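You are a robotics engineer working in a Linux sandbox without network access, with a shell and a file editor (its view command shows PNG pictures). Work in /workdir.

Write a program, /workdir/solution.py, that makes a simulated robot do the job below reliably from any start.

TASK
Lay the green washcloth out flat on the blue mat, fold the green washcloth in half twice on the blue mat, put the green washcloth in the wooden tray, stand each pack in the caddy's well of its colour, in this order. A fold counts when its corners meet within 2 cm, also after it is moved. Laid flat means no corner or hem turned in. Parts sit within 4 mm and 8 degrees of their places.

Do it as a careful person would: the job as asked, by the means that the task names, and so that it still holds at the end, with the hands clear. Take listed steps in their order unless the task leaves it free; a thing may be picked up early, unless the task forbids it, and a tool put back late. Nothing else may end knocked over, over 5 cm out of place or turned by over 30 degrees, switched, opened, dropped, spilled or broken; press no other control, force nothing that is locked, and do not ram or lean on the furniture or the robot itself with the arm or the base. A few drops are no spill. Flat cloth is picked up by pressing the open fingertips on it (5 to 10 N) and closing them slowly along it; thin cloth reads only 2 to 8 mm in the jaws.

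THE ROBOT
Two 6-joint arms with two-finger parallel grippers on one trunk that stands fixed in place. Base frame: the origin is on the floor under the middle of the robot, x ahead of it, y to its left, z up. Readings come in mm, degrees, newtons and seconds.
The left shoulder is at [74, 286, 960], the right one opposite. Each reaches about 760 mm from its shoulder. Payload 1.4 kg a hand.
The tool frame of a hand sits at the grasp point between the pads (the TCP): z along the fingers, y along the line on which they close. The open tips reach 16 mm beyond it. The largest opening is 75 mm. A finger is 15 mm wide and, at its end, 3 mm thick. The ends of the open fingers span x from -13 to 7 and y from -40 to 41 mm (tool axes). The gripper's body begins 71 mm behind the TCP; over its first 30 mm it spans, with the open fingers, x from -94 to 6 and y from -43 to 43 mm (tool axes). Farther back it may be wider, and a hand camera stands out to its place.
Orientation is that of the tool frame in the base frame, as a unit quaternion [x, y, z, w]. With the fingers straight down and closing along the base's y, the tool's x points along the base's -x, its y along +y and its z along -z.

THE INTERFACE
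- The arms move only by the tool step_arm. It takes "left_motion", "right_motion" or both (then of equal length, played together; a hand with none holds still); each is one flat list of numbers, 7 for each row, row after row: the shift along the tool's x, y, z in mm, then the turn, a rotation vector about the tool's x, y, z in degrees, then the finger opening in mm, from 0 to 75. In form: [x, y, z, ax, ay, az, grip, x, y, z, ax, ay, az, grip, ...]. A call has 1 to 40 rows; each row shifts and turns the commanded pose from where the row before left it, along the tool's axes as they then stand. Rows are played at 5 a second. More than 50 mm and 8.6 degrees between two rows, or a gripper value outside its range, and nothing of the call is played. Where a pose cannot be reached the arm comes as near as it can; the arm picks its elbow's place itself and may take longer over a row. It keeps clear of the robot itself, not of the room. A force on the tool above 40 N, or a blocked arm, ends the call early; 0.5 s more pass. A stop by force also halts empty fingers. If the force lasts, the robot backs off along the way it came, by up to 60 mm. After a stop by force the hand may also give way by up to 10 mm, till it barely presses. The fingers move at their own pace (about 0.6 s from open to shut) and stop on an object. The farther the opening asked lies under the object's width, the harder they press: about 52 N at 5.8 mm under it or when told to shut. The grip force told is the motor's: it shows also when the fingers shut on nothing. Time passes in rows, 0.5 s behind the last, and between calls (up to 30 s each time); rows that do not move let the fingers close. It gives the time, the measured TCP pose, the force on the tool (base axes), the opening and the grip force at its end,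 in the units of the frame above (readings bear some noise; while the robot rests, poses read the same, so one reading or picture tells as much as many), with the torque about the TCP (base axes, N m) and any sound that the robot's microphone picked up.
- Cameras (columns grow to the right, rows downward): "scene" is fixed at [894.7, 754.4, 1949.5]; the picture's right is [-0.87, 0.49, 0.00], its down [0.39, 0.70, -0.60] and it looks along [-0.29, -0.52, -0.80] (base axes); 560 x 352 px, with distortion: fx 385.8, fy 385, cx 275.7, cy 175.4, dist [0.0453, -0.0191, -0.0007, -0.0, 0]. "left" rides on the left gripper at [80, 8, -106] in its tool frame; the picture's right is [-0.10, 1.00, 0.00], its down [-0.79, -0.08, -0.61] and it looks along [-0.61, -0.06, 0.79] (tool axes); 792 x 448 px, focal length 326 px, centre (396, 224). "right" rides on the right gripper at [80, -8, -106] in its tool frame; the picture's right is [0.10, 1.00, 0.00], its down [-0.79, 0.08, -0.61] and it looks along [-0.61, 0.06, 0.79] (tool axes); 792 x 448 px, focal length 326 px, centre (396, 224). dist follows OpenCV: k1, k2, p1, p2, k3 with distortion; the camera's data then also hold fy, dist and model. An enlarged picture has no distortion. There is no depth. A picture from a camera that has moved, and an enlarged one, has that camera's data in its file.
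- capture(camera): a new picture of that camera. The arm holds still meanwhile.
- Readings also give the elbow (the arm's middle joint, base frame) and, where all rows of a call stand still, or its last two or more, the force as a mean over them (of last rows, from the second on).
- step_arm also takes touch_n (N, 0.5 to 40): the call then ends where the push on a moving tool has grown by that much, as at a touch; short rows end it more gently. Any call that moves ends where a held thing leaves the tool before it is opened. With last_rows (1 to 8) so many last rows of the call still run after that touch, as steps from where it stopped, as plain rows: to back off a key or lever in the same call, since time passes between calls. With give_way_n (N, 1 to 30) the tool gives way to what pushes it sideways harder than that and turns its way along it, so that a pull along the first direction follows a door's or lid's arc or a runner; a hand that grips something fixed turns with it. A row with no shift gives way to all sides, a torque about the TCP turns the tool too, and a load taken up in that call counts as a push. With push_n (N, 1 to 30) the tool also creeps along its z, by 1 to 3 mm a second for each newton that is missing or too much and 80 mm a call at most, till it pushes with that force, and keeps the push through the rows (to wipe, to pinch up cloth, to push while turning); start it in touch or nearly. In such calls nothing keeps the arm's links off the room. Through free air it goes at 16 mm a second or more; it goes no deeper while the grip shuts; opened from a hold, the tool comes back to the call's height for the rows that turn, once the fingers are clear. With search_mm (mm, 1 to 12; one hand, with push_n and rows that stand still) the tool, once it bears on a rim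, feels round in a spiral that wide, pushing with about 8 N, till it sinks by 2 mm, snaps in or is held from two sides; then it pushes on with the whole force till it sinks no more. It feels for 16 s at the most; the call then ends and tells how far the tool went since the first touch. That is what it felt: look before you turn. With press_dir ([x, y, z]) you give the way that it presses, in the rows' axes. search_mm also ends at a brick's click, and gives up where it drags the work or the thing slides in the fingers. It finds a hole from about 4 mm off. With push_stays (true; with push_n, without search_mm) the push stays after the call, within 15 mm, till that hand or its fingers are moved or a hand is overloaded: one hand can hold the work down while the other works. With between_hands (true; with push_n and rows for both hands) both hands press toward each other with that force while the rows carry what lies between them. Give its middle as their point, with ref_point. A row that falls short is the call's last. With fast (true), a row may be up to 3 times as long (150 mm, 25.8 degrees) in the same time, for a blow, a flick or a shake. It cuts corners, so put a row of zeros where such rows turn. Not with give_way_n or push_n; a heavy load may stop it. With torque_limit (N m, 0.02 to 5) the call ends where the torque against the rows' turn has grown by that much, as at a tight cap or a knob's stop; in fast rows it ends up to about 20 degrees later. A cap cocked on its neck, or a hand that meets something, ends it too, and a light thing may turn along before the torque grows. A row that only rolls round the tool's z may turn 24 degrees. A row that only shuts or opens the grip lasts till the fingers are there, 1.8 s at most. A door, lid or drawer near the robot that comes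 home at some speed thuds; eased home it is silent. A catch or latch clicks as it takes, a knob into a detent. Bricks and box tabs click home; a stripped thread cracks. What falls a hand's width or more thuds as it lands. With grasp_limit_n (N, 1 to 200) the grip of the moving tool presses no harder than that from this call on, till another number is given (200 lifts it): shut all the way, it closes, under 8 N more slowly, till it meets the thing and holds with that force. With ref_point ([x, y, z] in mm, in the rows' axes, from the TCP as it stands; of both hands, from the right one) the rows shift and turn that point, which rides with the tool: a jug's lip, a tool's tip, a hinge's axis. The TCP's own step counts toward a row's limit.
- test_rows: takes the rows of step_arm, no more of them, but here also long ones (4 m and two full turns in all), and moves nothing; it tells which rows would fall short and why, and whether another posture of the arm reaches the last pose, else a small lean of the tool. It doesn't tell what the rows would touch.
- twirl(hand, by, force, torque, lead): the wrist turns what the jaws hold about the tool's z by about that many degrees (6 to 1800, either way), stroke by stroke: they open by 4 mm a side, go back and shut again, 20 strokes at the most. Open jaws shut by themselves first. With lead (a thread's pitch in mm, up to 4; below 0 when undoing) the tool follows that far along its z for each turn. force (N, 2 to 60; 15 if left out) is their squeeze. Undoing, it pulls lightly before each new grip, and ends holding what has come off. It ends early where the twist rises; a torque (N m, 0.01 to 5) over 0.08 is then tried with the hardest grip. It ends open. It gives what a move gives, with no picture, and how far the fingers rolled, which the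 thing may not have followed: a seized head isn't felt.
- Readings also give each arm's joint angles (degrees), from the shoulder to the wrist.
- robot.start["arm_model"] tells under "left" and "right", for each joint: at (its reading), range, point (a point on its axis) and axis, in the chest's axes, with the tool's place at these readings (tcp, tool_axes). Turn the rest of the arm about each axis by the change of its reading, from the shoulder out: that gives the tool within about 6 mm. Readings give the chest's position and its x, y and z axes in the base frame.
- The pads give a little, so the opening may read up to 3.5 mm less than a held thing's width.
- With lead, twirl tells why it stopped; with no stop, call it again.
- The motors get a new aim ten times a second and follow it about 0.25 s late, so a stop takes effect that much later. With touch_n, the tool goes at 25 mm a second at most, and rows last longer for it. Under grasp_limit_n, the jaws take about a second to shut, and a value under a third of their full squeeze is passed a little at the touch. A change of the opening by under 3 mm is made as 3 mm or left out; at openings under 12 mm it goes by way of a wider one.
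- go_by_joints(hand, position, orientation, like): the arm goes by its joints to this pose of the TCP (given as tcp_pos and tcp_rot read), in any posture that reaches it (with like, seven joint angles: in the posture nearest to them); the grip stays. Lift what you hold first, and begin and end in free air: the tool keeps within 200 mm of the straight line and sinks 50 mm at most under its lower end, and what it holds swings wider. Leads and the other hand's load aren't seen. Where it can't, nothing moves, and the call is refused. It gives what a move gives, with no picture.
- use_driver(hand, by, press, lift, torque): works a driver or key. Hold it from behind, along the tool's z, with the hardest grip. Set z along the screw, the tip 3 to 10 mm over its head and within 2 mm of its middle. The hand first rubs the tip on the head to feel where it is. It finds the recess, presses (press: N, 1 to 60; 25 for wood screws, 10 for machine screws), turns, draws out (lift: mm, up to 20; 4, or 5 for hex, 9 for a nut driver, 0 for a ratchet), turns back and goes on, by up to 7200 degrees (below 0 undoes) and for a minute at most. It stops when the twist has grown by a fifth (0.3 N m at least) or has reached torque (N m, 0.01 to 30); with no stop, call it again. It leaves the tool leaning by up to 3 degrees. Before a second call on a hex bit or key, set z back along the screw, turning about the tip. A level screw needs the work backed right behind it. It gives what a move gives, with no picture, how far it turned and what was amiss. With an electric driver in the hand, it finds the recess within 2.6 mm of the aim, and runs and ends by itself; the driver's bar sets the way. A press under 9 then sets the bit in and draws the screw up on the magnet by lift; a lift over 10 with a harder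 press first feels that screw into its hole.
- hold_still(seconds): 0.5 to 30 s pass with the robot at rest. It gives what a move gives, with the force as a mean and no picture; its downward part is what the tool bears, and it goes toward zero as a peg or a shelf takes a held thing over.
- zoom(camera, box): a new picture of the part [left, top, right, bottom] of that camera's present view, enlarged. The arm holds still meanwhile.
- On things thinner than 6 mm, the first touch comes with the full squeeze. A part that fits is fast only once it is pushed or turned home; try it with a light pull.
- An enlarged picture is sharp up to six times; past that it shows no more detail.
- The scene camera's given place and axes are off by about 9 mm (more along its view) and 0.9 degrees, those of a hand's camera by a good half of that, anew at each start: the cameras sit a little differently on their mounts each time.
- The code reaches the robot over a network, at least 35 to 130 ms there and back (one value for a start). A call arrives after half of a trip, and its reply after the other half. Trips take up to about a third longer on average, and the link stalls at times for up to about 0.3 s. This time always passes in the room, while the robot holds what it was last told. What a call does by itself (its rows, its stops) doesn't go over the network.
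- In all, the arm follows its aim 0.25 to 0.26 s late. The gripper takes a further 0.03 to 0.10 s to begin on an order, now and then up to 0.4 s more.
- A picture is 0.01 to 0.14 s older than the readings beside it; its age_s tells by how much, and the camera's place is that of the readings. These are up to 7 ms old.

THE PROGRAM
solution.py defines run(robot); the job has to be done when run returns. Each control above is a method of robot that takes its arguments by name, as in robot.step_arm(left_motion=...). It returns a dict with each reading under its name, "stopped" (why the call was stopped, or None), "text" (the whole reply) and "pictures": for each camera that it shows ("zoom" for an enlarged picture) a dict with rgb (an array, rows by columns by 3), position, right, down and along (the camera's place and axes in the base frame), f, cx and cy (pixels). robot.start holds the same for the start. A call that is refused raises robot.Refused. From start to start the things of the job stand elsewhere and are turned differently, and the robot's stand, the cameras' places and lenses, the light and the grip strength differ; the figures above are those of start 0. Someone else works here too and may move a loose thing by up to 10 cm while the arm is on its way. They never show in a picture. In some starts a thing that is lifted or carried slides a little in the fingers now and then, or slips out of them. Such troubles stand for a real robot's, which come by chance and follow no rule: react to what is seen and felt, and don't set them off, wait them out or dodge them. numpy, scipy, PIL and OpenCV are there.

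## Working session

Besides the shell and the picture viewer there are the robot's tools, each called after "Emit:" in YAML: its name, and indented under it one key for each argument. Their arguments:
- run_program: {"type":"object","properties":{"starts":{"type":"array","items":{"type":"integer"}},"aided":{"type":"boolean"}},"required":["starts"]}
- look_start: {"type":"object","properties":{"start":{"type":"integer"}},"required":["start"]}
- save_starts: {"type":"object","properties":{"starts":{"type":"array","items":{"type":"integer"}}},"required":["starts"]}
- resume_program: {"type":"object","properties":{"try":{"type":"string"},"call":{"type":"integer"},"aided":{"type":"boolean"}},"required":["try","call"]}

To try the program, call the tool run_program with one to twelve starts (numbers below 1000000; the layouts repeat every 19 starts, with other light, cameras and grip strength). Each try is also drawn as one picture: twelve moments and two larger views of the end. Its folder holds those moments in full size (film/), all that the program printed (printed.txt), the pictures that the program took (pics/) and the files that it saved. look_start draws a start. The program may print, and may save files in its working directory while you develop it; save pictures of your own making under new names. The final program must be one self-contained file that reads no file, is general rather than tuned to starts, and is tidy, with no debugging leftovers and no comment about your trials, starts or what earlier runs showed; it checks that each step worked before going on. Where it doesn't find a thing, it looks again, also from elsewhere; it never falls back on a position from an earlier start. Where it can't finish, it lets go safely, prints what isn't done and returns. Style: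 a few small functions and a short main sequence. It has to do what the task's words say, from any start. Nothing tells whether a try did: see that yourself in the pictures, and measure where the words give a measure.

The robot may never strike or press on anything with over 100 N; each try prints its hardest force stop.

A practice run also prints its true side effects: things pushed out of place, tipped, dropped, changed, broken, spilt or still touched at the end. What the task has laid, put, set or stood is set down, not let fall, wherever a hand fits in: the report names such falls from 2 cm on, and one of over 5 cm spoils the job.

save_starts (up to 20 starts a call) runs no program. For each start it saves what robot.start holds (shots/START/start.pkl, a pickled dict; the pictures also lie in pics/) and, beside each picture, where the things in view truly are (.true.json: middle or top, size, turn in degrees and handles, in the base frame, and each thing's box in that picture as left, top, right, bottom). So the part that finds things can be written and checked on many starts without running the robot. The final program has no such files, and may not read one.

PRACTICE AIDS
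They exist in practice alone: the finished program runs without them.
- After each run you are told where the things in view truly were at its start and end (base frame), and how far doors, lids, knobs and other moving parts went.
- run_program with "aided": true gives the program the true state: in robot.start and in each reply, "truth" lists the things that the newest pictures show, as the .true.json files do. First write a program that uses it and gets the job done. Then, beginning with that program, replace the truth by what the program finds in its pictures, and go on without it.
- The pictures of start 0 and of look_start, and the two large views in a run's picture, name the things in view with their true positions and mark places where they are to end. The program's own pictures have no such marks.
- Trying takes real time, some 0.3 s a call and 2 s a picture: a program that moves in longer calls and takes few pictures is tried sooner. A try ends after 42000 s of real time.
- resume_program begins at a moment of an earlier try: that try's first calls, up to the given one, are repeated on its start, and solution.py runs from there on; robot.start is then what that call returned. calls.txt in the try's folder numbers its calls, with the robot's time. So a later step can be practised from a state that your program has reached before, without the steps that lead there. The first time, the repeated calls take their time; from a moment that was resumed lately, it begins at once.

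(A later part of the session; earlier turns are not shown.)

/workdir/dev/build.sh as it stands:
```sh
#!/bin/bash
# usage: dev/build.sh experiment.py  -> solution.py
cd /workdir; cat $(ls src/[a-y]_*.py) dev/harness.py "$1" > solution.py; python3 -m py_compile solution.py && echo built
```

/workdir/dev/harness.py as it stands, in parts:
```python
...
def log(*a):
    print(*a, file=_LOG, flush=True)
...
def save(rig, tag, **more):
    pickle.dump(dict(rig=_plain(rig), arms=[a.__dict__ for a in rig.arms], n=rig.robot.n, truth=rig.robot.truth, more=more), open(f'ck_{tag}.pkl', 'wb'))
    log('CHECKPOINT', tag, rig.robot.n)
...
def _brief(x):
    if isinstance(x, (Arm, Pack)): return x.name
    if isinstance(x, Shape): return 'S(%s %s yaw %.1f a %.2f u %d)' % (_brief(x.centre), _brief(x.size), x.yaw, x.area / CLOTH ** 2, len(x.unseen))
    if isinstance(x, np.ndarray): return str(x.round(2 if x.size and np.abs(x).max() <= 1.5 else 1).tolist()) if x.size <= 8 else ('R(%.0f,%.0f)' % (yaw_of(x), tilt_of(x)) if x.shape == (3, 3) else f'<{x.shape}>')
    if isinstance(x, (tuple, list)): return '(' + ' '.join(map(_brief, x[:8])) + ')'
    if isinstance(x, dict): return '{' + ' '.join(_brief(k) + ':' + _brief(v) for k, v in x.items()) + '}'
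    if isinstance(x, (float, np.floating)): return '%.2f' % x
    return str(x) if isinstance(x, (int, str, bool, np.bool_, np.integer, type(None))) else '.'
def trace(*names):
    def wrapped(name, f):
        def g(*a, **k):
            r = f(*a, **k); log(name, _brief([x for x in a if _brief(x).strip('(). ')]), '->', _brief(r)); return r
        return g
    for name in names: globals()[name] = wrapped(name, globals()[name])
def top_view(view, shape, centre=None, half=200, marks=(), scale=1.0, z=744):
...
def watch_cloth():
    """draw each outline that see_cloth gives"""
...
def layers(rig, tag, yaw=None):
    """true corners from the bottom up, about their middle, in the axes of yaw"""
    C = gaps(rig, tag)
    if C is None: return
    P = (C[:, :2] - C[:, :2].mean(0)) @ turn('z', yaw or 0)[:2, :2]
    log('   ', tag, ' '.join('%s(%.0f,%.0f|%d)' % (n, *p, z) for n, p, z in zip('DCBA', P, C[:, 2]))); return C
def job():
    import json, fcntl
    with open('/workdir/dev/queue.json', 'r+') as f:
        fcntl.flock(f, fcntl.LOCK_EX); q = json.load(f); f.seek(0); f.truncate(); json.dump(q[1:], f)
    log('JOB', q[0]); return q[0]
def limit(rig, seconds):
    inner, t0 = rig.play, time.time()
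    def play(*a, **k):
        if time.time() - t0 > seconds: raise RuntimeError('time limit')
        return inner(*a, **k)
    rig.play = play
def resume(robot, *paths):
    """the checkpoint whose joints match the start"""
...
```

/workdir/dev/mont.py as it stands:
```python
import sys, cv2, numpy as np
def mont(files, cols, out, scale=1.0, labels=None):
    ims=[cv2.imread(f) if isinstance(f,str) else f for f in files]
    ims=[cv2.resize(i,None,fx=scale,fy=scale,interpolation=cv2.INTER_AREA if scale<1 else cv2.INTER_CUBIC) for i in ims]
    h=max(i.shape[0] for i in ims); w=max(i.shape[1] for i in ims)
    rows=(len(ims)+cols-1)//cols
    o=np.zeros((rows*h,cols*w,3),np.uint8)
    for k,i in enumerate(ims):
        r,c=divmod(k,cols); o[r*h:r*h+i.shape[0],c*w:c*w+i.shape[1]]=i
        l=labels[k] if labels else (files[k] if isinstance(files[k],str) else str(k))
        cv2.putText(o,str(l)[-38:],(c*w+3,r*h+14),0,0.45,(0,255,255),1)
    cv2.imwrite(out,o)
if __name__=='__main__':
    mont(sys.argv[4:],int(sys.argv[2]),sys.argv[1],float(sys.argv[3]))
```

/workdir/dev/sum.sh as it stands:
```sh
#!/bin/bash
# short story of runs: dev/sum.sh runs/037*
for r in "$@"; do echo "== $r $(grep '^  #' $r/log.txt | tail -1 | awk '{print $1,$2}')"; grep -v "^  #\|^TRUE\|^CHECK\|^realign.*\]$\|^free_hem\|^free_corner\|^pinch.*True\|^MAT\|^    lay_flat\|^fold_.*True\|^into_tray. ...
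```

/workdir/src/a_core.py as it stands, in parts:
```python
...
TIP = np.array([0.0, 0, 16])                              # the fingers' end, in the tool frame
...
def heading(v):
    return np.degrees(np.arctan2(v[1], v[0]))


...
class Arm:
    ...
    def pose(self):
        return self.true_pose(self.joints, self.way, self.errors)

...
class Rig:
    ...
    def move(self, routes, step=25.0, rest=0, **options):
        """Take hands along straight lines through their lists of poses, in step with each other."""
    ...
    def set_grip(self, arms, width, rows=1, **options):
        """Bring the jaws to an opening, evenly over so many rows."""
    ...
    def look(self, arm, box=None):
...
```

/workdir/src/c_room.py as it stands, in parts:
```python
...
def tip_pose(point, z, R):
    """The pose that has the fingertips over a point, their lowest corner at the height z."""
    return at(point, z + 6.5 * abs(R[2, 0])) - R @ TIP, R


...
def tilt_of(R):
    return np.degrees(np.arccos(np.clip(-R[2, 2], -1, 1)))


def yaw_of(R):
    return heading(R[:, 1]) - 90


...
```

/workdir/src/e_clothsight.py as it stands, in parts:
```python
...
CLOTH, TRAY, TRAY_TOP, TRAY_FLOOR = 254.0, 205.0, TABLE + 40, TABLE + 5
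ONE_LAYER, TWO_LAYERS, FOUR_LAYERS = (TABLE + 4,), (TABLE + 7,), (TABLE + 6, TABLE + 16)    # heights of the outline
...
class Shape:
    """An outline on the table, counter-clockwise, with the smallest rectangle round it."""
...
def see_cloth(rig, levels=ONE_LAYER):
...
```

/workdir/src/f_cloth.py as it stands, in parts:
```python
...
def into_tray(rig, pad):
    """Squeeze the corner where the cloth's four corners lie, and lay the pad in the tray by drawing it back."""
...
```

Emit:
run_program:
  starts: [1,4,11,13]
  aided: true

```text
start 1: the program ran to its end; ended at 556 s after 317 calls; force stops 0; side effects: none; picture: runs/044_start1/film.png
truly, at the start (base frame, mm): green washcloth middle [315.0, 285.0, 755.0], its own corners [[396.0, 279.0, 746.0], [376.0, 213.0, 746.0], [237.0, 152.0, 743.0], [226.0, 402.0, 743.0]], 51% lying open; blue mat top [428.0, -50.0, 741.0], turned -90.0 degrees; towel basket top [619.0, 265.0, 745.0], turned -101.0 degrees; baby shampoo bottle middle [342.0, -408.0, 795.0], turned 54.0 degrees; hair rinse bottle middle [486.0, -530.0, 790.0], turned -167.0 degrees; curl spray can middle [360.0, -256.0, 792.0], turned 46.0 degrees; hair butter jar middle [401.0, -521.0, 767.0], turned -141.0 degrees; scalp oil bottle middle [380.0, -339.0, 775.0], turned 165.0 degrees; hair foam bottle middle [241.0, -537.0, 782.0], turned -132.0 degrees; white hair wash caddy middle [488.0, -360.0, 755.0], turned -90.0 degrees; wooden tray middle [619.0, 265.0, 760.0], turned -101.0 degrees
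truly, at the end (base frame, mm): green washcloth middle [626.0, 261.0, 762.0], its own corners [[559.0, 220.0, 770.0], [552.0, 225.0, 748.0], [563.0, 206.0, 772.0], [552.0, 220.0, 778.0]], 24% lying open; blue mat top [428.0, -50.0, 741.0], turned -90.0 degrees; towel basket top [619.0, 265.0, 745.0], turned -101.0 degrees; baby shampoo bottle middle [527.0, -296.0, 800.0], turned 73.0 degrees; hair rinse bottle middle [527.0, -359.0, 795.0], turned -153.0 degrees; curl spray can middle [528.0, -423.0, 797.0], turned 24.0 degrees; hair butter jar middle [459.0, -295.0, 772.0], turned -109.0 degrees; scalp oil bottle middle [460.0, -360.0, 780.0], turned 163.0 degrees; hair foam bottle middle [459.0, -423.0, 787.0], turned -68.0 degrees; white hair wash caddy middle [488.0, -360.0, 755.0], turned -90.0 degrees; yellow toddler t-shirt middle [447.0, 592.0, 760.0], its own corners (two of the hem, then the upper outer ends) [[402.0, 613.0, 741.0], [434.0, 609.0, 742.0], [385.0, 622.0, 743.0], [477.0, 538.0, 741.0]], the middle of its top edge [454.0, 661.0, 742.0], 28% lying open; wooden tray middle [619.0, 265.0, 760.0], turned -101.0 degrees
done

start 4: the program ran to its end; ended at 1301 s after 696 calls; force stops 0; side effects: none; picture: runs/044_start4/film.png
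truly, at the start (base frame, mm): green washcloth middle [311.0, 382.0, 754.0], its own corners [[390.0, 372.0, 749.0], [376.0, 309.0, 745.0], [231.0, 248.0, 743.0], [214.0, 500.0, 743.0]], 53% lying open; blue mat top [428.0, 0.0, 741.0], turned -90.0 degrees; towel basket top [646.0, 323.0, 745.0], turned -84.0 degrees; baby shampoo bottle middle [354.0, -324.0, 795.0], turned 28.0 degrees; hair rinse bottle middle [363.0, -250.0, 790.0], turned 83.0 degrees; curl spray can middle [242.0, -270.0, 792.0], turned 23.0 degrees; hair butter jar middle [413.0, -450.0, 767.0], turned 179.0 degrees; scalp oil bottle middle [248.0, -325.0, 775.0], turned -3.0 degrees; hair foam bottle middle [249.0, -433.0, 782.0], turned 61.0 degrees; white hair wash caddy middle [488.0, -310.0, 755.0], turned -90.0 degrees; wooden tray middle [646.0, 323.0, 760.0], turned -84.0 degrees
truly, at the end (base frame, mm): green washcloth middle [638.0, 322.0, 758.0], its own corners [[571.0, 374.0, 748.0], [569.0, 373.0, 767.0], [570.0, 383.0, 759.0], [572.0, 377.0, 753.0]], 26% lying open; blue mat top [428.0, 0.0, 741.0], turned -90.0 degrees; towel basket top [646.0, 323.0, 745.0], turned -84.0 degrees; baby shampoo bottle middle [527.0, -248.0, 800.0], turned 39.0 degrees; hair rinse bottle middle [527.0, -310.0, 795.0], turned 57.0 degrees; curl spray can middle [781.0, -323.0, 756.0], turned -154.0 degrees; hair butter jar middle [460.0, -247.0, 772.0], turned -90.0 degrees; scalp oil bottle middle [459.0, -311.0, 780.0], turned 3.0 degrees; hair foam bottle middle [459.0, -373.0, 787.0], turned 72.0 degrees; white hair wash caddy middle [488.0, -310.0, 755.0], turned -90.0 degrees; yellow toddler t-shirt middle [447.0, 642.0, 760.0], its own corners (two of the hem, then the upper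 outer ends) [[402.0, 663.0, 741.0], [434.0, 659.0, 742.0], [385.0, 672.0, 743.0], [477.0, 588.0, 741.0]], the middle of its top edge [454.0, 711.0, 742.0], 28% lying open; wooden tray middle [646.0, 323.0, 760.0], turned -84.0 degrees
EXC not in their wells: purple

start 11: the program ran to its end; ended at 1184 s after 579 calls; force stops 0; side effects: none; picture: runs/044_start11/film.png
truly, at the start (base frame, mm): green washcloth middle [273.0, 245.0, 755.0], its own corners [[352.0, 245.0, 765.0], [342.0, 172.0, 744.0], [268.0, 121.0, 743.0], [169.0, 332.0, 744.0]], 46% lying open; blue mat top [378.0, -100.0, 741.0], turned -90.0 degrees; towel basket top [571.0, 219.0, 745.0], turned -102.0 degrees; baby shampoo bottle middle [293.0, -402.0, 795.0], turned 88.0 degrees; hair rinse bottle middle [292.0, -465.0, 790.0], turned -168.0 degrees; curl spray can middle [318.0, -345.0, 792.0], turned -112.0 degrees; hair butter jar middle [207.0, -574.0, 767.0], turned 100.0 degrees; scalp oil bottle middle [235.0, -340.0, 775.0], turned 159.0 degrees; hair foam bottle middle [235.0, -467.0, 782.0], turned 87.0 degrees; white hair wash caddy middle [438.0, -410.0, 755.0], turned -90.0 degrees; wooden tray middle [571.0, 219.0, 760.0], turned -102.0 degrees
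truly, at the end (base frame, mm): green washcloth middle [573.0, 222.0, 760.0], its own corners [[509.0, 182.0, 754.0], [502.0, 177.0, 748.0], [494.0, 172.0, 763.0], [492.0, 186.0, 754.0]], 26% lying open; blue mat top [378.0, -100.0, 741.0], turned -90.0 degrees; baby shampoo bottle middle [478.0, -345.0, 800.0], turned 106.0 degrees; hair rinse bottle middle [477.0, -411.0, 795.0], turned -147.0 degrees; curl spray can middle [477.0, -473.0, 797.0], turned -170.0 degrees; hair butter jar middle [207.0, -574.0, 767.0], turned 100.0 degrees; scalp oil bottle middle [411.0, -410.0, 780.0], turned 80.0 degrees; hair foam bottle middle [410.0, -475.0, 787.0], turned 105.0 degrees; white hair wash caddy middle [438.0, -410.0, 755.0], turned -90.0 degrees; yellow toddler t-shirt middle [397.0, 542.0, 760.0], its own corners (two of the hem, then the upper outer ends) [[352.0, 563.0, 741.0], [384.0, 559.0, 742.0], [335.0, 572.0, 743.0], [427.0, 488.0, 741.0]], the middle of its top edge [404.0, 611.0, 742.0], 28% lying open; wooden tray middle [571.0, 219.0, 760.0], turned -102.0 degrees
EXC not in their wells: orange

start 13: the program ran to its end; ended at 580 s after 350 calls; force stops 0; side effects: none; picture: runs/044_start13/film.png
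truly, at the start (base frame, mm): green washcloth middle [326.0, 354.0, 756.0], its own corners [[406.0, 354.0, 767.0], [395.0, 279.0, 743.0], [315.0, 233.0, 744.0], [230.0, 444.0, 744.0]], 45% lying open; blue mat top [428.0, 0.0, 741.0], turned -90.0 degrees; towel basket top [557.0, 354.0, 745.0], turned -86.0 degrees; baby shampoo bottle middle [239.0, -327.0, 795.0], turned -12.0 degrees; hair rinse bottle middle [276.0, -425.0, 790.0], turned 25.0 degrees; curl spray can middle [371.0, -257.0, 792.0], turned 169.0 degrees; hair butter jar middle [349.0, -376.0, 767.0], turned 98.0 degrees; scalp oil bottle middle [309.0, -226.0, 775.0], turned 170.0 degrees; hair foam bottle middle [245.0, -236.0, 782.0], turned 136.0 degrees; white hair wash caddy middle [488.0, -310.0, 755.0], turned -90.0 degrees; wooden tray middle [557.0, 354.0, 760.0], turned -86.0 degrees
truly, at the end (base frame, mm): green washcloth middle [562.0, 352.0, 763.0], its own corners [[495.0, 304.0, 768.0], [496.0, 301.0, 759.0], [514.0, 282.0, 780.0], [510.0, 286.0, 775.0]], 25% lying open; blue mat top [428.0, 0.0, 741.0], turned -90.0 degrees; towel basket top [557.0, 354.0, 745.0], turned -86.0 degrees; baby shampoo bottle middle [529.0, -245.0, 800.0], turned 32.0 degrees; hair rinse bottle middle [528.0, -311.0, 795.0], turned 52.0 degrees; curl spray can middle [528.0, -375.0, 797.0], turned 152.0 degrees; hair butter jar middle [459.0, -247.0, 772.0], turned 120.0 degrees; scalp oil bottle middle [460.0, -311.0, 780.0], turned 152.0 degrees; hair foam bottle middle [459.0, -374.0, 787.0], turned 106.0 degrees; white hair wash caddy middle [488.0, -310.0, 755.0], turned -90.0 degrees; wooden tray middle [557.0, 354.0, 760.0], turned -86.0 degrees
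done
```

```bash
cd /workdir; sed -i 's/\^realign/^watch_caddy\\|^realign/' dev/sum.sh; W=112 dev/sum.sh runs/044_start{1,4,11,13} | grep -v "^take_hem.*True" | head -70
```

```text
== runs/044_start1 #317 t=555.7
SEE 1 S([317.0, 277.7] [210.6, 251.2] yaw -3.0 a 0.55 u 0) v2 lack 74.0 fill 0.677 [746.0, 746.0, 743.0, 743.0] 
drag (right ([255.8, 176.6] R(74,12)) ([529.5, -165.6, 784.0] R(-244,0))) -> True
SEE 2 S([477.3, -22.9] [275.9, 257.4] yaw -25.2 a 0.83 u 0) v2 lack 87.1 fill 0.751 [744.0, 744.0, 758.0, 744.0]
SEE 3 S([416.6, -20.2] [262.7, 258.0] yaw -0.7 a 1.01 u 0) v3 lack 6.4 fill 0.961 [744.0, 744.0, 747.0, 744.0] 1
    fold_once D(12,126|750) C(5,125|744) B(-8,-131|744) A(-8,-120|749)
SEE 4 S([380.5, -12.1] [133.5, 263.1] yaw -3.6 a 0.52 u 0) v1 lack 7.4 fill 0.955 [750.0, 744.0, 744.0, 749.0] 0
    fold_again D(4,3|750) C(-5,-1|744) B(-3,-7|764) A(4,6|761)
SEE 5 S([379.4, 44.0] [132.1, 139.0] yaw -11.3 a 0.26 u 0) v2 lack 12.2 fill 0.919 [750.0, 744.0, 764.0, 761.0] 
    into_tray D(2,3|770) C(-6,6|748) B(9,-10|772) A(-5,1|778)
SEE 6 S([641.5, 261.5] [141.7, 140.8] yaw -10.2 a 0.26 u 0) v1 lack 17.2 fill 0.837 [770.0, 748.0, 772.0, 778.0]
== runs/044_start4 #696 t=1300.5
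SEE 1 S([292.2, 377.3] [210.0, 251.6] yaw 0.0 a 0.57 u 0) v3 lack 65.9 fill 0.701 [749.0, 745.0, 743.0, 743.0] 0
drag (left ([368.3, 333.6] R(-270,0)) ([510.3, -19.6, 785.3] R(88,21))) -> True
SEE 2 S([502.0, 112.4] [271.5, 253.4] yaw -37.7 a 0.76 u 0) v3 lack 93.3 fill 0.716 [751.0, 763.0, 744.0, 743.0]
drag (right ([341.1, 97.5] R(8,0)) ([330.2, -55.4, 784.0] R(44,0))) -> True
SEE 3 S([453.6, 27.3] [229.2, 262.1] yaw -6.9 a 0.75 u 0) v2 lack 54.0 fill 0.804 [764.0, 744.0, 755.0, 744.0] 0
SEE 4 S([406.2, 17.4] [259.0, 256.4] yaw 2.1 a 0.99 u 0) v4 lack 9.3 fill 0.961 [744.0, 744.0, 746.0, 744.0] 0.9
    fold_once D(5,124|744) C(-4,-132|747) B(-8,-117|755) A(8,125|750)
SEE 5 S([404.6, 4.9] [130.4, 263.1] yaw -0.8 a 0.50 u 0) v1 lack 8.6 fill 0.944 [744.0, 747.0, 755.0, 750.0] 0.5
    fold_again D(-1,-3|744) C(3,-1|762) B(-1,5|756) A(-0,-0|749)
SEE 6 S([396.3, 61.7] [133.4, 133.4] yaw 4.5 a 0.26 u 0) v2 lack 8.2 fill 0.936 [744.0, 762.0, 756.0, 749.0] 0.2
    into_tray D(0,-3|748) C(-2,-4|767) B(-0,6|759) A(2,0|753)
SEE 7 S([637.3, 323.8] [138.7, 143.7] yaw 7.2 a 0.28 u 0) v2 lack 14.5 fill 0.905 [748.0, 767.0, 759.0, 753.0] 0
<run_path>.GiveUp: not in their wells: purple
== runs/044_start11 #579 t=1184.2
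SEE 1 S([268.4, 232.8] [200.4, 222.9] yaw 4.3 a 0.51 u 0) v3 lack 55.7 fill 0.731 [765.0, 744.0, 743.0, 744.0] 0
drag (right ([260.1, 142.5] R(-255,3)) ([523.3, -190.4, 784.0] R(-239,0))) -> True
SEE 2 S([466.3, -56.5] [266.4, 251.8] yaw -22.5 a 0.73 u 0) v3 lack 88.0 fill 0.699 [745.0, 743.0, 752.0, 745.0]
SEE 3 S([416.7, -75.3] [260.4, 260.0] yaw 0.9 a 1.01 u 0) v3 lack 8.8 fill 0.960 [749.0, 746.0, 746.0, 744.0] 0.
fold_once  -> False
    fold_once D(-126,125|751) C(128,129|746) B(126,-130|745) A(-128,-123|744)
SEE 4 S([418.3, -65.4] [260.0, 259.9] yaw 0.0 a 1.00 u 0) v3 lack 8.5 fill 0.959 [751.0, 746.0, 745.0, 744.0] 0.
    fold_once D(21,120|759) C(12,124|744) B(-19,-129|744) A(-15,-114|749)
SEE 5 S([397.4, -57.3] [136.9, 263.9] yaw -6.8 a 0.52 u 0) v2 lack 12.1 fill 0.928 [759.0, 744.0, 744.0, 749.0] 
set_down ((left)) -> False
fold_again  -> False
    fold_again D(3,125|758) C(-7,126|744) B(-1,-130|744) A(4,-121|749)
SEE 6 S([395.7, -69.7] [136.1, 264.8] yaw -4.4 a 0.52 u 0) v2 lack 12.4 fill 0.932 [758.0, 744.0, 744.0, 749.0] 
slide (S([395.7, -69.7] [136.1, 264.8] yaw -4.4 a 0.52 u 0) [413.3, -108.4] 34.39) -> True
fold_again  -> False
    fold_again D(-56,110|758) C(-66,106|744) B(61,-113|744) A(61,-102|749)
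SEE 7 S([415.5, -105.4] [135.2, 268.7] yaw 26.1 a 0.52 u 0) v2 lack 19.1 fill 0.920 [758.0, 744.0, 744.0, 749.0]
    fold_again D(4,-3|751) C(-4,-4|744) B(-5,-2|764) A(5,9|758)
SEE 8 S([382.4, -40.3] [137.5, 136.9] yaw 32.9 a 0.27 u 0) v2 lack 12.1 fill 0.926 [751.0, 744.0, 764.0, 758.0] 
    into_tray D(10,-3|754) C(1,-3|748) B(-8,-3|763) A(-2,10|754)
SEE 9 S([569.1, 217.5] [140.8, 145.7] yaw -17.0 a 0.28 u 0) v2 lack 11.2 fill 0.894 [754.0, 748.0, 763.0, 754.0]
<run_path>.GiveUp: not in their wells: orange
  #398 t=706.0 rt=0.8 step_arm 3  the right forearm leant on something, up to 18 N stops so far: 1 stopped in row 3 (right hand): the arm was blocked;
  #421 t=770.5 rt=7.8 step_arm 6  the right forearm leant on something, up to 16 N stops so far: 2 stopped in row 6 (right hand): the arm was blocked;
  #424 t=772.9 rt=0.7 step_arm 3  the right forearm leant on something, up to 18 N stops so far: 3 stopped in row 3 (right hand): the arm was blocked;
  #447 t=833.7 rt=7.5 step_arm 6  the right forearm leant on something, up to 11 N stops so far: 4 stopped in row 6 (right hand): the arm was blocked;
  #483 t=925.8 rt=0.9 step_arm 3  the right forearm leant on something, up to 19 N stops so far: 5 stopped in row 3 (right hand): the arm was blocked;
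  #541 t=1085.0 rt=1.1 step_arm 3  the right forearm leant on something, up to 20 N stops so far: 6 stopped in row 3 (right hand): the arm was blocked
  #564 t=1148.7 rt=9.4 step_arm 6  the right forearm leant on something, up to 15 N stops so far: 7 stopped in row 6 (right hand): the arm was blocked
  #578 t=1183.3 rt=0.9 step_arm 3  the right forearm leant on something, up to 17 N stops so far: 8 stopped in row 3 (right hand): the arm was blocked
== runs/044_start13 #350 t=580.2
SEE 1 S([332.4, 344.0] [199.8, 217.2] yaw 2.8 a 0.50 u 0) v2 lack 56.5 fill 0.736 [767.0, 743.0, 744.0, 744.0] 0
drag (left ([315.1, 256.3] R(-80,0)) ([521.7, -110.4, 785.0] R(-67,33))) -> True
SEE 2 S([483.7, 32.2] [277.9, 255.6] yaw -29.1 a 0.82 u 0) v2 lack 68.8 fill 0.747 [744.0, 744.0, 760.0, 745.0] 
SEE 3 S([417.1, 10.7] [260.1, 254.6] yaw -1.6 a 0.99 u 1) v16 lack 7.0 fill 0.960 [744.0, 744.0, 745.0, 744.0] 0
    fold_once D(13,126|750) C(6,125|744) B(-9,-133|744) A(-9,-119|749)
SEE 4 S([391.3, 13.5] [131.8, 263.2] yaw -5.7 a 0.51 u 0) v2 lack 9.5 fill 0.950 [750.0, 744.0, 744.0, 749.0] 0.
    fold_again D(6,6|750) C(-3,2|744) B(-1,-6|766) A(-2,-2|761)
SEE 5 S([390.8, 68.7] [133.3, 130.5] yaw -3.5 a 0.26 u 0) v2 lack 9.1 fill 0.952 [750.0, 744.0, 766.0, 761.0] 0.
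    into_tray D(-9,10|768) C(-8,7|759) B(11,-11|780) A(7,-7|775)
SEE 6 S([567.5, 350.6] [137.0, 144.2] yaw -0.1 a 0.26 u 0) v1 lack 18.8 fill 0.845 [768.0, 759.0, 780.0, 775.0] 
```

```bash
cd /workdir; for s in 1 4 11 13; do awk '/CHECKPOINT into_tray/{on=1} on&&/^pinch/{print} on&&/CHECKPOINT/{print} /^into_tray/{on=0}' runs/044_start$s/log.txt | cut -c1-120; done; awk '/CHECKPOINT into_tray/{on=1} on&&/step_arm/{print} /^into_tray/{on=0}' runs/044_start13/log.txt | tail -11 | cut -c1-110; python3 dev/mont.py /tmp/m.png 4 1 runs/044_start1/t_06.png runs/044_start4/t_07.png runs/044_start11/t_09.png runs/044_start13/t_06.png
```

```text
CHECKPOINT into_tray1 122
pinch ({left:([348.9, 99.4] R(-56,9))} None) -> True
CHECKPOINT into_tray1 139
pinch ({left:([350.2, 98.6] R(-40,18))} None) -> True
CHECKPOINT into_tray1 190
pinch ({left:([321.2, -32.1] R(-12,0))} None) -> True
CHECKPOINT into_tray1 149
pinch ({left:([349.5, 111.9] R(-48,0))} None) -> True
  #152 t=252.3 rt=1.9 step_arm 12  l:[336.5, 112.1, 830.0] F[-0.7, 1.3, -1.3] w72.1
  #154 t=254.0 rt=1.6 step_arm 5  l:[338.8, 109.6, 782.3] F[0.2, 0.9, 0.6] w72.1
  #155 t=255.4 rt=1.1 step_arm 4  l:[339.9, 107.7, 783.8] F[-0.9, 0.5, -0.6] w72.1
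  #156 t=256.9 rt=4.1 step_arm 5  l:[339.6, 105.7, 760.4] F[-0.6, 1.3, 7.8] w72.1
  #157 t=262.1 rt=24.1 step_arm 13  l:[343.9, 108.8, 760.0] F[0.1, 1.8, 8.0] w10.8
  #158 t=263.3 rt=6.9 step_arm 3  l:[346.3, 111.4, 768.0] F[0.1, -0.1, -0.8] w10.8
  #159 t=266.5 rt=20.8 step_arm 13  l:[371.9, 72.8, 936.0] F[-1.8, 1.5, -2.4] w10.8
  #160 t=272.1 rt=36.1 step_arm 25  l:[592.0, 396.3, 947.8] F[1.0, -0.7, 0.2] w9.2
  #161 t=276.3 rt=23.9 step_arm 18  l:[516.1, 311.1, 772.5] F[2.9, 1.7, 2.0] w9.2
  #162 t=287.7 rt=39.1 step_arm 5  l:[510.3, 307.7, 768.9] F[0.1, 0.5, -0.1] w56.2
  #163 t=290.5 rt=7.1 step_arm 11  l:[508.1, 306.6, 887.4] F[0.6, 0.6, -0.5] w56.2
```

View /tmp/m.png

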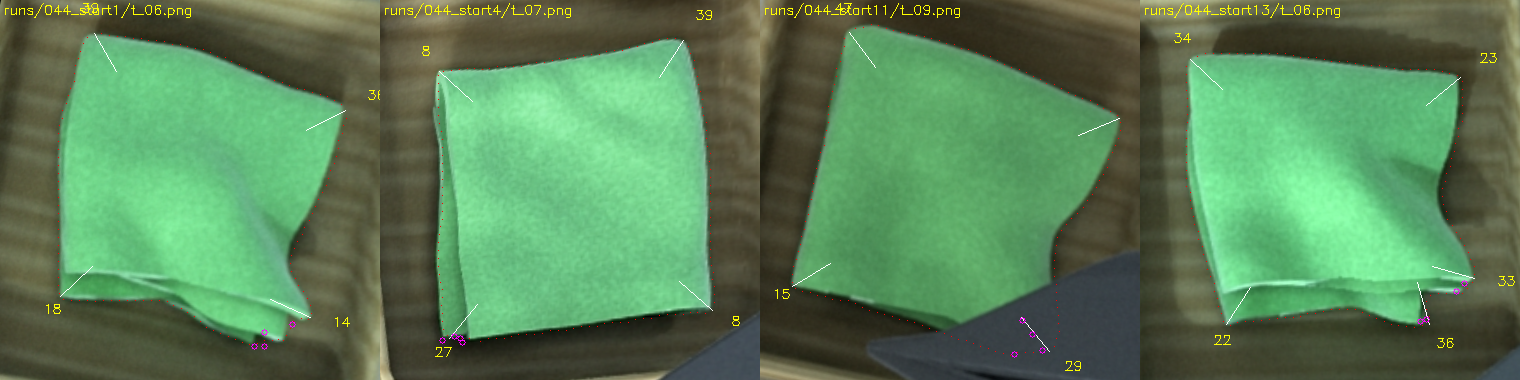

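```bash
cd /workdir && cat > dev/e29.py <<'E'
watch_cloth(); trace('pinch')
def run(robot):
    rig,more=resume(robot,'044_start*/ck_into_tray1.pkl'); limit(rig,900)
    pad=Shape.__new__(Shape); pad.__dict__.update(more['args'][0]); arm=rig.left
    inner=tray_plans; P=[]
    def plans(rig,arm): P[:]=list(inner(rig,arm)); return P
    globals()['tray_plans']=plans
    into_tray(rig,pad); _,across,last=min(P,key=lambda p:p[0]); yaw=heading(across); log('LAST',_brief(last),yaw)
    layers(rig,'laid',yaw); save(rig,'laid',across=across,last=last)
    for inward,width in ((12,0),(12,44),(30,56)):
        tip=(last[0]+last[1]@TIP)[:2]+across*inward; R=last[1]
        arm.grip=0.0; rig.move({arm:[tip_pose(tip,TRAY_FLOOR+75,R)]},rest=3)
        rig.move({arm:[tip_pose(tip,TRAY_FLOOR+6,R)]},8,rest=1)
        if width: rig.set_grip([arm],width,rows=6)
        rig.move({arm:[tip_pose(tip,TRAY_FLOOR+80,R)]},12,rest=1)
        layers(rig,'pat %d %d'%(inward,width),yaw); cv2.imwrite('p_%d_%d.png'%(inward,width),top_view(rig.look(arm),None,rig.tray.centre,110,scale=1.7,z=760))
    see_cloth(rig,FOUR_LAYERS)
E
dev/build.sh dev/e29.py
```

```text
built
```

Emit:
resume_program:
  try: "runs/044_start13"
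  call: 149
  aided: true

```text
start 13: the program ran to its end; ended at 323 s after 39 calls; force stops 0; side effects: none; picture: runs/045_start13/film.png
truly, at the start (base frame, mm): green washcloth middle [326.0, 354.0, 756.0], its own corners [[406.0, 354.0, 767.0], [395.0, 279.0, 743.0], [315.0, 233.0, 744.0], [230.0, 444.0, 744.0]], 45% lying open; blue mat top [428.0, 0.0, 741.0], turned -90.0 degrees; towel basket top [557.0, 354.0, 745.0], turned -86.0 degrees; baby shampoo bottle middle [239.0, -327.0, 795.0], turned -12.0 degrees; hair rinse bottle middle [276.0, -425.0, 790.0], turned 25.0 degrees; curl spray can middle [371.0, -257.0, 792.0], turned 169.0 degrees; hair butter jar middle [349.0, -376.0, 767.0], turned 98.0 degrees; scalp oil bottle middle [309.0, -226.0, 775.0], turned 170.0 degrees; hair foam bottle middle [245.0, -236.0, 782.0], turned 136.0 degrees; white hair wash caddy middle [488.0, -310.0, 755.0], turned -90.0 degrees; wooden tray middle [557.0, 354.0, 760.0], turned -86.0 degrees
truly, at the end (base frame, mm): green washcloth middle [576.0, 340.0, 759.0], its own corners [[519.0, 282.0, 756.0], [519.0, 279.0, 748.0], [538.0, 263.0, 761.0], [529.0, 269.0, 757.0]], 27% lying open; blue mat top [428.0, 0.0, 741.0], turned -90.0 degrees; towel basket top [557.0, 354.0, 745.0], turned -86.0 degrees; baby shampoo bottle middle [239.0, -327.0, 795.0], turned -12.0 degrees; hair rinse bottle middle [276.0, -425.0, 790.0], turned 25.0 degrees; curl spray can middle [371.0, -257.0, 792.0], turned 169.0 degrees; hair butter jar middle [349.0, -376.0, 767.0], turned 98.0 degrees; scalp oil bottle middle [309.0, -226.0, 775.0], turned 170.0 degrees; hair foam bottle middle [245.0, -236.0, 782.0], turned 136.0 degrees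; wooden tray middle [557.0, 354.0, 760.0], turned -86.0 degrees; white hair wash caddy middle [488.0, -310.0, 755.0], turned -90.0 degrees
```

Emit:
resume_program:
  try: "runs/044_start1"
  call: 122
  aided: true

```text
start 1: the program ran to its end; ended at 307 s after 35 calls; force stops 0; side effects: none; picture: runs/046_start1/film.png
truly, at the start (base frame, mm): green washcloth middle [315.0, 285.0, 755.0], its own corners [[396.0, 279.0, 746.0], [376.0, 213.0, 746.0], [237.0, 152.0, 743.0], [226.0, 402.0, 743.0]], 51% lying open; blue mat top [428.0, -50.0, 741.0], turned -90.0 degrees; towel basket top [619.0, 265.0, 745.0], turned -101.0 degrees; baby shampoo bottle middle [342.0, -408.0, 795.0], turned 54.0 degrees; hair rinse bottle middle [486.0, -530.0, 790.0], turned -167.0 degrees; curl spray can middle [360.0, -256.0, 792.0], turned 46.0 degrees; hair butter jar middle [401.0, -521.0, 767.0], turned -141.0 degrees; scalp oil bottle middle [380.0, -339.0, 775.0], turned 165.0 degrees; hair foam bottle middle [241.0, -537.0, 782.0], turned -132.0 degrees; white hair wash caddy middle [488.0, -360.0, 755.0], turned -90.0 degrees; wooden tray middle [619.0, 265.0, 760.0], turned -101.0 degrees
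truly, at the end (base frame, mm): green washcloth middle [640.0, 239.0, 760.0], its own corners [[587.0, 182.0, 753.0], [573.0, 193.0, 748.0], [592.0, 174.0, 756.0], [580.0, 179.0, 758.0]], 25% lying open; blue mat top [428.0, -50.0, 741.0], turned -90.0 degrees; towel basket top [619.0, 265.0, 745.0], turned -101.0 degrees; baby shampoo bottle middle [342.0, -408.0, 795.0], turned 54.0 degrees; hair rinse bottle middle [486.0, -530.0, 790.0], turned -167.0 degrees; curl spray can middle [360.0, -256.0, 792.0], turned 46.0 degrees; hair butter jar middle [401.0, -521.0, 767.0], turned -141.0 degrees; scalp oil bottle middle [380.0, -339.0, 775.0], turned 165.0 degrees; hair foam bottle middle [241.0, -537.0, 782.0], turned -132.0 degrees; wooden tray middle [619.0, 265.0, 760.0], turned -101.0 degrees; white hair wash caddy middle [488.0, -360.0, 755.0], turned -90.0 degrees; yellow toddler t-shirt middle [447.0, 592.0, 760.0], its own corners (two of the hem, then the upper outer ends) [[402.0, 613.0, 741.0], [434.0, 609.0, 742.0], [385.0, 622.0, 743.0], [477.0, 538.0, 741.0]], the middle of its top edge [454.0, 661.0, 742.0], 28% lying open
```

```bash
cd /workdir; for r in 045_start13 046_start1; do grep "^    \(laid\|pat\)\|^LAST" runs/$r/log.txt | cut -c1-120; done; python3 dev/mont.py /tmp/m.png 4 1 runs/045_start13/p_{12_0,12_44,30_56}.png runs/045_start13/t_*.png runs/046_start1/p_{12_0,12_44,30_56}.png runs/046_start1/t_*.png 2>&1 | tail -1; ls runs/045_start13/t_* runs/046_start1/t_*
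```

```text
LAST ([517.8, 311.5, 769.0] R(47,0)) 46.50640957422494
    laid D(3,8|762) C(0,8|748) B(-2,-11|781) A(-1,-5|772)
    pat 12 0 D(3,10|756) C(0,8|748) B(-2,-11|767) A(-1,-7|759)
    pat 12 44 D(2,11|755) C(-0,9|748) B(-1,-14|761) A(-1,-6|757)
    pat 30 56 D(1,11|756) C(-1,9|748) B(1,-16|761) A(-1,-5|757)
LAST ([577.8, 232.9, 769.8] R(32,9)) 31.74164603532714
    laid D(3,-1|770) C(0,14|748) B(-1,-15|773) A(-3,1|778)
    pat 12 0 D(4,-1|753) C(1,16|748) B(-1,-16|761) A(-4,2|759)
    pat 12 44 D(4,-0|753) C(-1,18|748) B(1,-18|760) A(-4,0|759)
    pat 30 56 D(3,-2|753) C(-3,15|748) B(3,-12|756) A(-4,-1|758)
runs/045_start13/t_01.png
runs/046_start1/t_01.png
```

View /tmp/m.png

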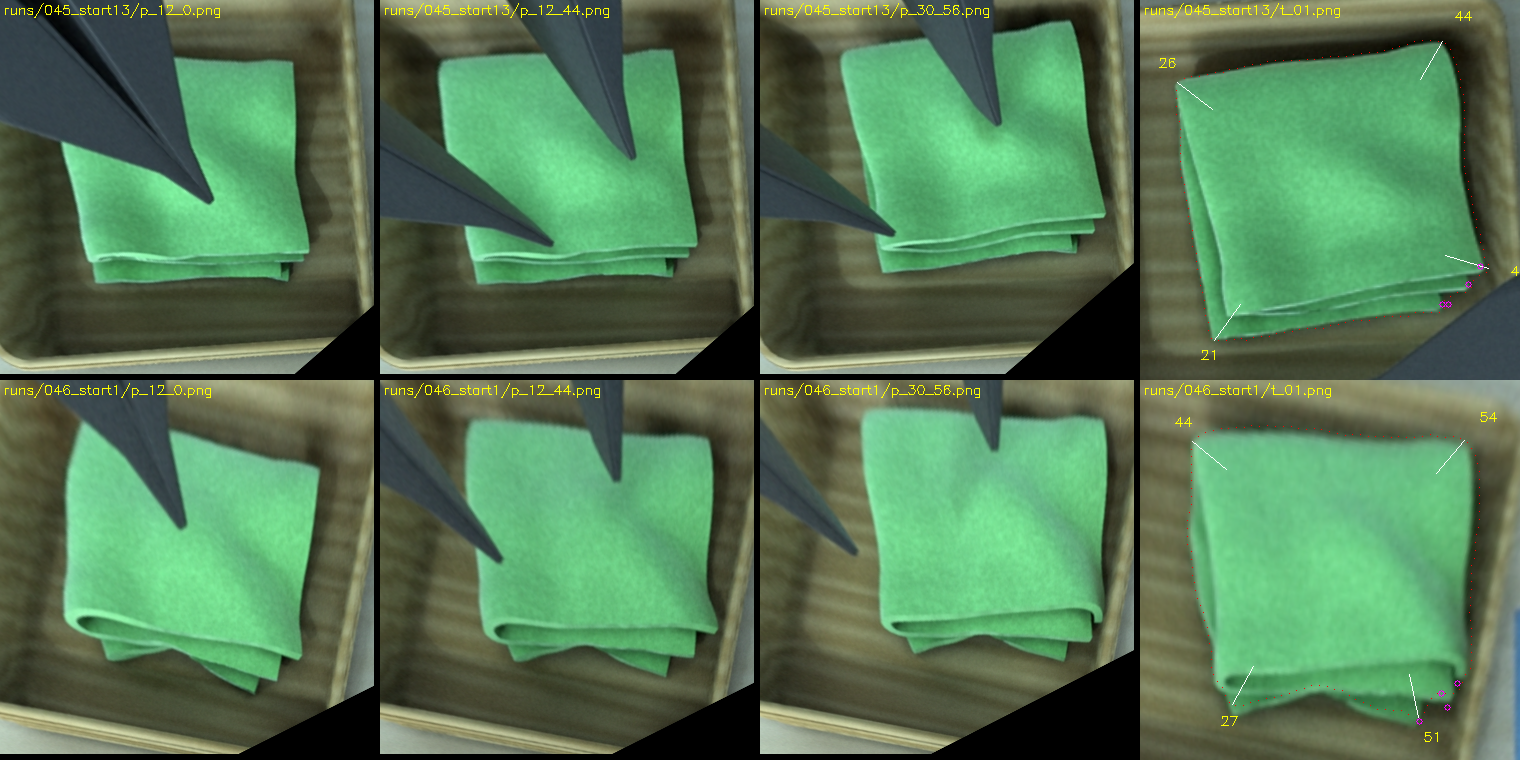

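```bash
cd /workdir; cat > dev/e30.py <<'E'
watch_cloth(); trace('pinch')
def run(robot):
    j=job(); rig,more=resume(robot,'044_start*/ck_into_tray1.pkl'); limit(rig,700)
    pad=Shape.__new__(Shape); pad.__dict__.update(more['args'][0]); arm=rig.left
    lean=leaning
    globals()['leaning']=lambda a,p,h,y,least=0,most=80,roll=0: lean(a,p,h,y,max(least,j['tilt']),most,roll)
    play=rig.play
    def logged(*a,**k):
        r=play(*a,**k)
        if arm.tip[2]<800 or arm.grip==0 and arm.width>2: layers(rig,'st z%d w%.1f t%d'%(arm.tip[2],arm.width,tilt_of(arm.pose[1])),yaw_of(arm.pose[1]))
        return r
    rig.play=logged
    into_tray(rig,pad); layers(rig,'st end',yaw_of(arm.pose[1])); rig.play=play; see_cloth(rig,FOUR_LAYERS)
E
dev/build.sh dev/e30.py; echo '[{"tilt":0},{"tilt":33},{"tilt":0},{"tilt":33}]' > dev/queue.json
```

```text
built
```

Emit:
resume_program:
  try: "runs/044_start1"
  call: 122
  aided: true

```text
start 1: the program ran to its end; ended at 275 s after 27 calls; force stops 0; side effects: none; picture: runs/047_start1/film.png
truly, at the start (base frame, mm): green washcloth middle [315.0, 285.0, 755.0], its own corners [[396.0, 279.0, 746.0], [376.0, 213.0, 746.0], [237.0, 152.0, 743.0], [226.0, 402.0, 743.0]], 51% lying open; blue mat top [428.0, -50.0, 741.0], turned -90.0 degrees; towel basket top [619.0, 265.0, 745.0], turned -101.0 degrees; baby shampoo bottle middle [342.0, -408.0, 795.0], turned 54.0 degrees; hair rinse bottle middle [486.0, -530.0, 790.0], turned -167.0 degrees; curl spray can middle [360.0, -256.0, 792.0], turned 46.0 degrees; hair butter jar middle [401.0, -521.0, 767.0], turned -141.0 degrees; scalp oil bottle middle [380.0, -339.0, 775.0], turned 165.0 degrees; hair foam bottle middle [241.0, -537.0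, 782.0], turned -132.0 degrees; white hair wash caddy middle [488.0, -360.0, 755.0], turned -90.0 degrees; wooden tray middle [619.0, 265.0, 760.0], turned -101.0 degrees
truly, at the end (base frame, mm): green washcloth middle [625.0, 262.0, 761.0], its own corners [[559.0, 219.0, 770.0], [551.0, 219.0, 751.0], [563.0, 205.0, 773.0], [552.0, 219.0, 777.0]], 24% lying open; blue mat top [428.0, -50.0, 741.0], turned -90.0 degrees; towel basket top [619.0, 265.0, 745.0], turned -101.0 degrees; baby shampoo bottle middle [342.0, -408.0, 795.0], turned 54.0 degrees; hair rinse bottle middle [486.0, -530.0, 790.0], turned -167.0 degrees; curl spray can middle [360.0, -256.0, 792.0], turned 46.0 degrees; hair butter jar middle [401.0, -521.0, 767.0], turned -141.0 degrees; scalp oil bottle middle [380.0, -339.0, 775.0], turned 165.0 degrees; hair foam bottle middle [241.0, -537.0, 782.0], turned -132.0 degrees; wooden tray middle [619.0, 265.0, 760.0], turned -101.0 degrees; white hair wash caddy middle [488.0, -360.0, 755.0], turned -90.0 degrees; yellow toddler t-shirt middle [447.0, 592.0, 760.0], its own corners (two of the hem, then the upper outer ends) [[402.0, 613.0, 741.0], [434.0, 609.0, 742.0], [385.0, 622.0, 743.0], [477.0, 538.0, 741.0]], the middle of its top edge [454.0, 661.0, 742.0], 28% lying open
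```

Emit:
resume_program:
  try: "runs/044_start1"
  call: 122
  aided: true

```text
start 1: the program ran to its end; ended at 267 s after 30 calls; force stops 0; side effects: none; picture: runs/048_start1/film.png
truly, at the start (base frame, mm): green washcloth middle [315.0, 285.0, 755.0], its own corners [[396.0, 279.0, 746.0], [376.0, 213.0, 746.0], [237.0, 152.0, 743.0], [226.0, 402.0, 743.0]], 51% lying open; blue mat top [428.0, -50.0, 741.0], turned -90.0 degrees; towel basket top [619.0, 265.0, 745.0], turned -101.0 degrees; baby shampoo bottle middle [342.0, -408.0, 795.0], turned 54.0 degrees; hair rinse bottle middle [486.0, -530.0, 790.0], turned -167.0 degrees; curl spray can middle [360.0, -256.0, 792.0], turned 46.0 degrees; hair butter jar middle [401.0, -521.0, 767.0], turned -141.0 degrees; scalp oil bottle middle [380.0, -339.0, 775.0], turned 165.0 degrees; hair foam bottle middle [241.0, -537.0, 782.0], turned -132.0 degrees; white hair wash caddy middle [488.0, -360.0, 755.0], turned -90.0 degrees; wooden tray middle [619.0, 265.0, 760.0], turned -101.0 degrees
truly, at the end (base frame, mm): green washcloth middle [623.0, 261.0, 761.0], its own corners [[554.0, 221.0, 767.0], [547.0, 233.0, 750.0], [554.0, 216.0, 785.0], [549.0, 218.0, 778.0]], 24% lying open; blue mat top [428.0, -50.0, 741.0], turned -90.0 degrees; towel basket top [619.0, 265.0, 745.0], turned -101.0 degrees; baby shampoo bottle middle [342.0, -408.0, 795.0], turned 54.0 degrees; hair rinse bottle middle [486.0, -530.0, 790.0], turned -167.0 degrees; curl spray can middle [360.0, -256.0, 792.0], turned 46.0 degrees; hair butter jar middle [401.0, -521.0, 767.0], turned -141.0 degrees; scalp oil bottle middle [380.0, -339.0, 775.0], turned 165.0 degrees; hair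 foam bottle middle [241.0, -537.0, 782.0], turned -132.0 degrees; wooden tray middle [619.0, 265.0, 760.0], turned -101.0 degrees; white hair wash caddy middle [488.0, -360.0, 755.0], turned -90.0 degrees; yellow toddler t-shirt middle [447.0, 592.0, 760.0], its own corners (two of the hem, then the upper outer ends) [[402.0, 613.0, 741.0], [434.0, 609.0, 742.0], [385.0, 622.0, 743.0], [477.0, 538.0, 741.0]], the middle of its top edge [454.0, 661.0, 742.0], 28% lying open
```

Emit:
resume_program:
  try: "runs/044_start13"
  call: 149
  aided: true

```text
start 13: the program ran to its end; ended at 288 s after 27 calls; force stops 0; side effects: none; picture: runs/049_start13/film.png
truly, at the start (base frame, mm): green washcloth middle [326.0, 354.0, 756.0], its own corners [[406.0, 354.0, 767.0], [395.0, 279.0, 743.0], [315.0, 233.0, 744.0], [230.0, 444.0, 744.0]], 45% lying open; blue mat top [428.0, 0.0, 741.0], turned -90.0 degrees; towel basket top [557.0, 354.0, 745.0], turned -86.0 degrees; baby shampoo bottle middle [239.0, -327.0, 795.0], turned -12.0 degrees; hair rinse bottle middle [276.0, -425.0, 790.0], turned 25.0 degrees; curl spray can middle [371.0, -257.0, 792.0], turned 169.0 degrees; hair butter jar middle [349.0, -376.0, 767.0], turned 98.0 degrees; scalp oil bottle middle [309.0, -226.0, 775.0], turned 170.0 degrees; hair foam bottle middle [245.0, -236.0, 782.0], turned 136.0 degrees; white hair wash caddy middle [488.0, -310.0, 755.0], turned -90.0 degrees; wooden tray middle [557.0, 354.0, 760.0], turned -86.0 degrees
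truly, at the end (base frame, mm): green washcloth middle [554.0, 351.0, 761.0], its own corners [[495.0, 296.0, 759.0], [486.0, 293.0, 750.0], [503.0, 285.0, 782.0], [496.0, 291.0, 776.0]], 26% lying open; blue mat top [428.0, 0.0, 741.0], turned -90.0 degrees; towel basket top [557.0, 354.0, 745.0], turned -86.0 degrees; baby shampoo bottle middle [239.0, -327.0, 795.0], turned -12.0 degrees; hair rinse bottle middle [276.0, -425.0, 790.0], turned 25.0 degrees; curl spray can middle [371.0, -257.0, 792.0], turned 169.0 degrees; hair butter jar middle [349.0, -376.0, 767.0], turned 98.0 degrees; scalp oil bottle middle [309.0, -226.0, 775.0], turned 170.0 degrees; hair foam bottle middle [245.0, -236.0, 782.0], turned 136.0 degrees; wooden tray middle [557.0, 354.0, 760.0], turned -86.0 degrees; white hair wash caddy middle [488.0, -310.0, 755.0], turned -90.0 degrees
```

Emit:
resume_program:
  try: "runs/044_start13"
  call: 149
  aided: true

```text
start 13: the program ran to its end; ended at 307 s after 31 calls; force stops 0; side effects: none; picture: runs/050_start13/film.png
truly, at the start (base frame, mm): green washcloth middle [326.0, 354.0, 756.0], its own corners [[406.0, 354.0, 767.0], [395.0, 279.0, 743.0], [315.0, 233.0, 744.0], [230.0, 444.0, 744.0]], 45% lying open; blue mat top [428.0, 0.0, 741.0], turned -90.0 degrees; towel basket top [557.0, 354.0, 745.0], turned -86.0 degrees; baby shampoo bottle middle [239.0, -327.0, 795.0], turned -12.0 degrees; hair rinse bottle middle [276.0, -425.0, 790.0], turned 25.0 degrees; curl spray can middle [371.0, -257.0, 792.0], turned 169.0 degrees; hair butter jar middle [349.0, -376.0, 767.0], turned 98.0 degrees; scalp oil bottle middle [309.0, -226.0, 775.0], turned 170.0 degrees; hair foam bottle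 middle [245.0, -236.0, 782.0], turned 136.0 degrees; white hair wash caddy middle [488.0, -310.0, 755.0], turned -90.0 degrees; wooden tray middle [557.0, 354.0, 760.0], turned -86.0 degrees
truly, at the end (base frame, mm): green washcloth middle [557.0, 357.0, 761.0], its own corners [[495.0, 302.0, 759.0], [493.0, 299.0, 750.0], [501.0, 296.0, 777.0], [500.0, 295.0, 768.0]], 25% lying open; blue mat top [428.0, 0.0, 741.0], turned -90.0 degrees; towel basket top [557.0, 354.0, 745.0], turned -86.0 degrees; baby shampoo bottle middle [239.0, -327.0, 795.0], turned -12.0 degrees; hair rinse bottle middle [276.0, -425.0, 790.0], turned 25.0 degrees; curl spray can middle [371.0, -257.0, 792.0], turned 169.0 degrees; hair butter jar middle [349.0, -376.0, 767.0], turned 98.0 degrees; scalp oil bottle middle [309.0, -226.0, 775.0], turned 170.0 degrees; hair foam bottle middle [245.0, -236.0, 782.0], turned 136.0 degrees; wooden tray middle [557.0, 354.0, 760.0], turned -86.0 degrees; white hair wash caddy middle [488.0, -310.0, 755.0], turned -90.0 degrees
```

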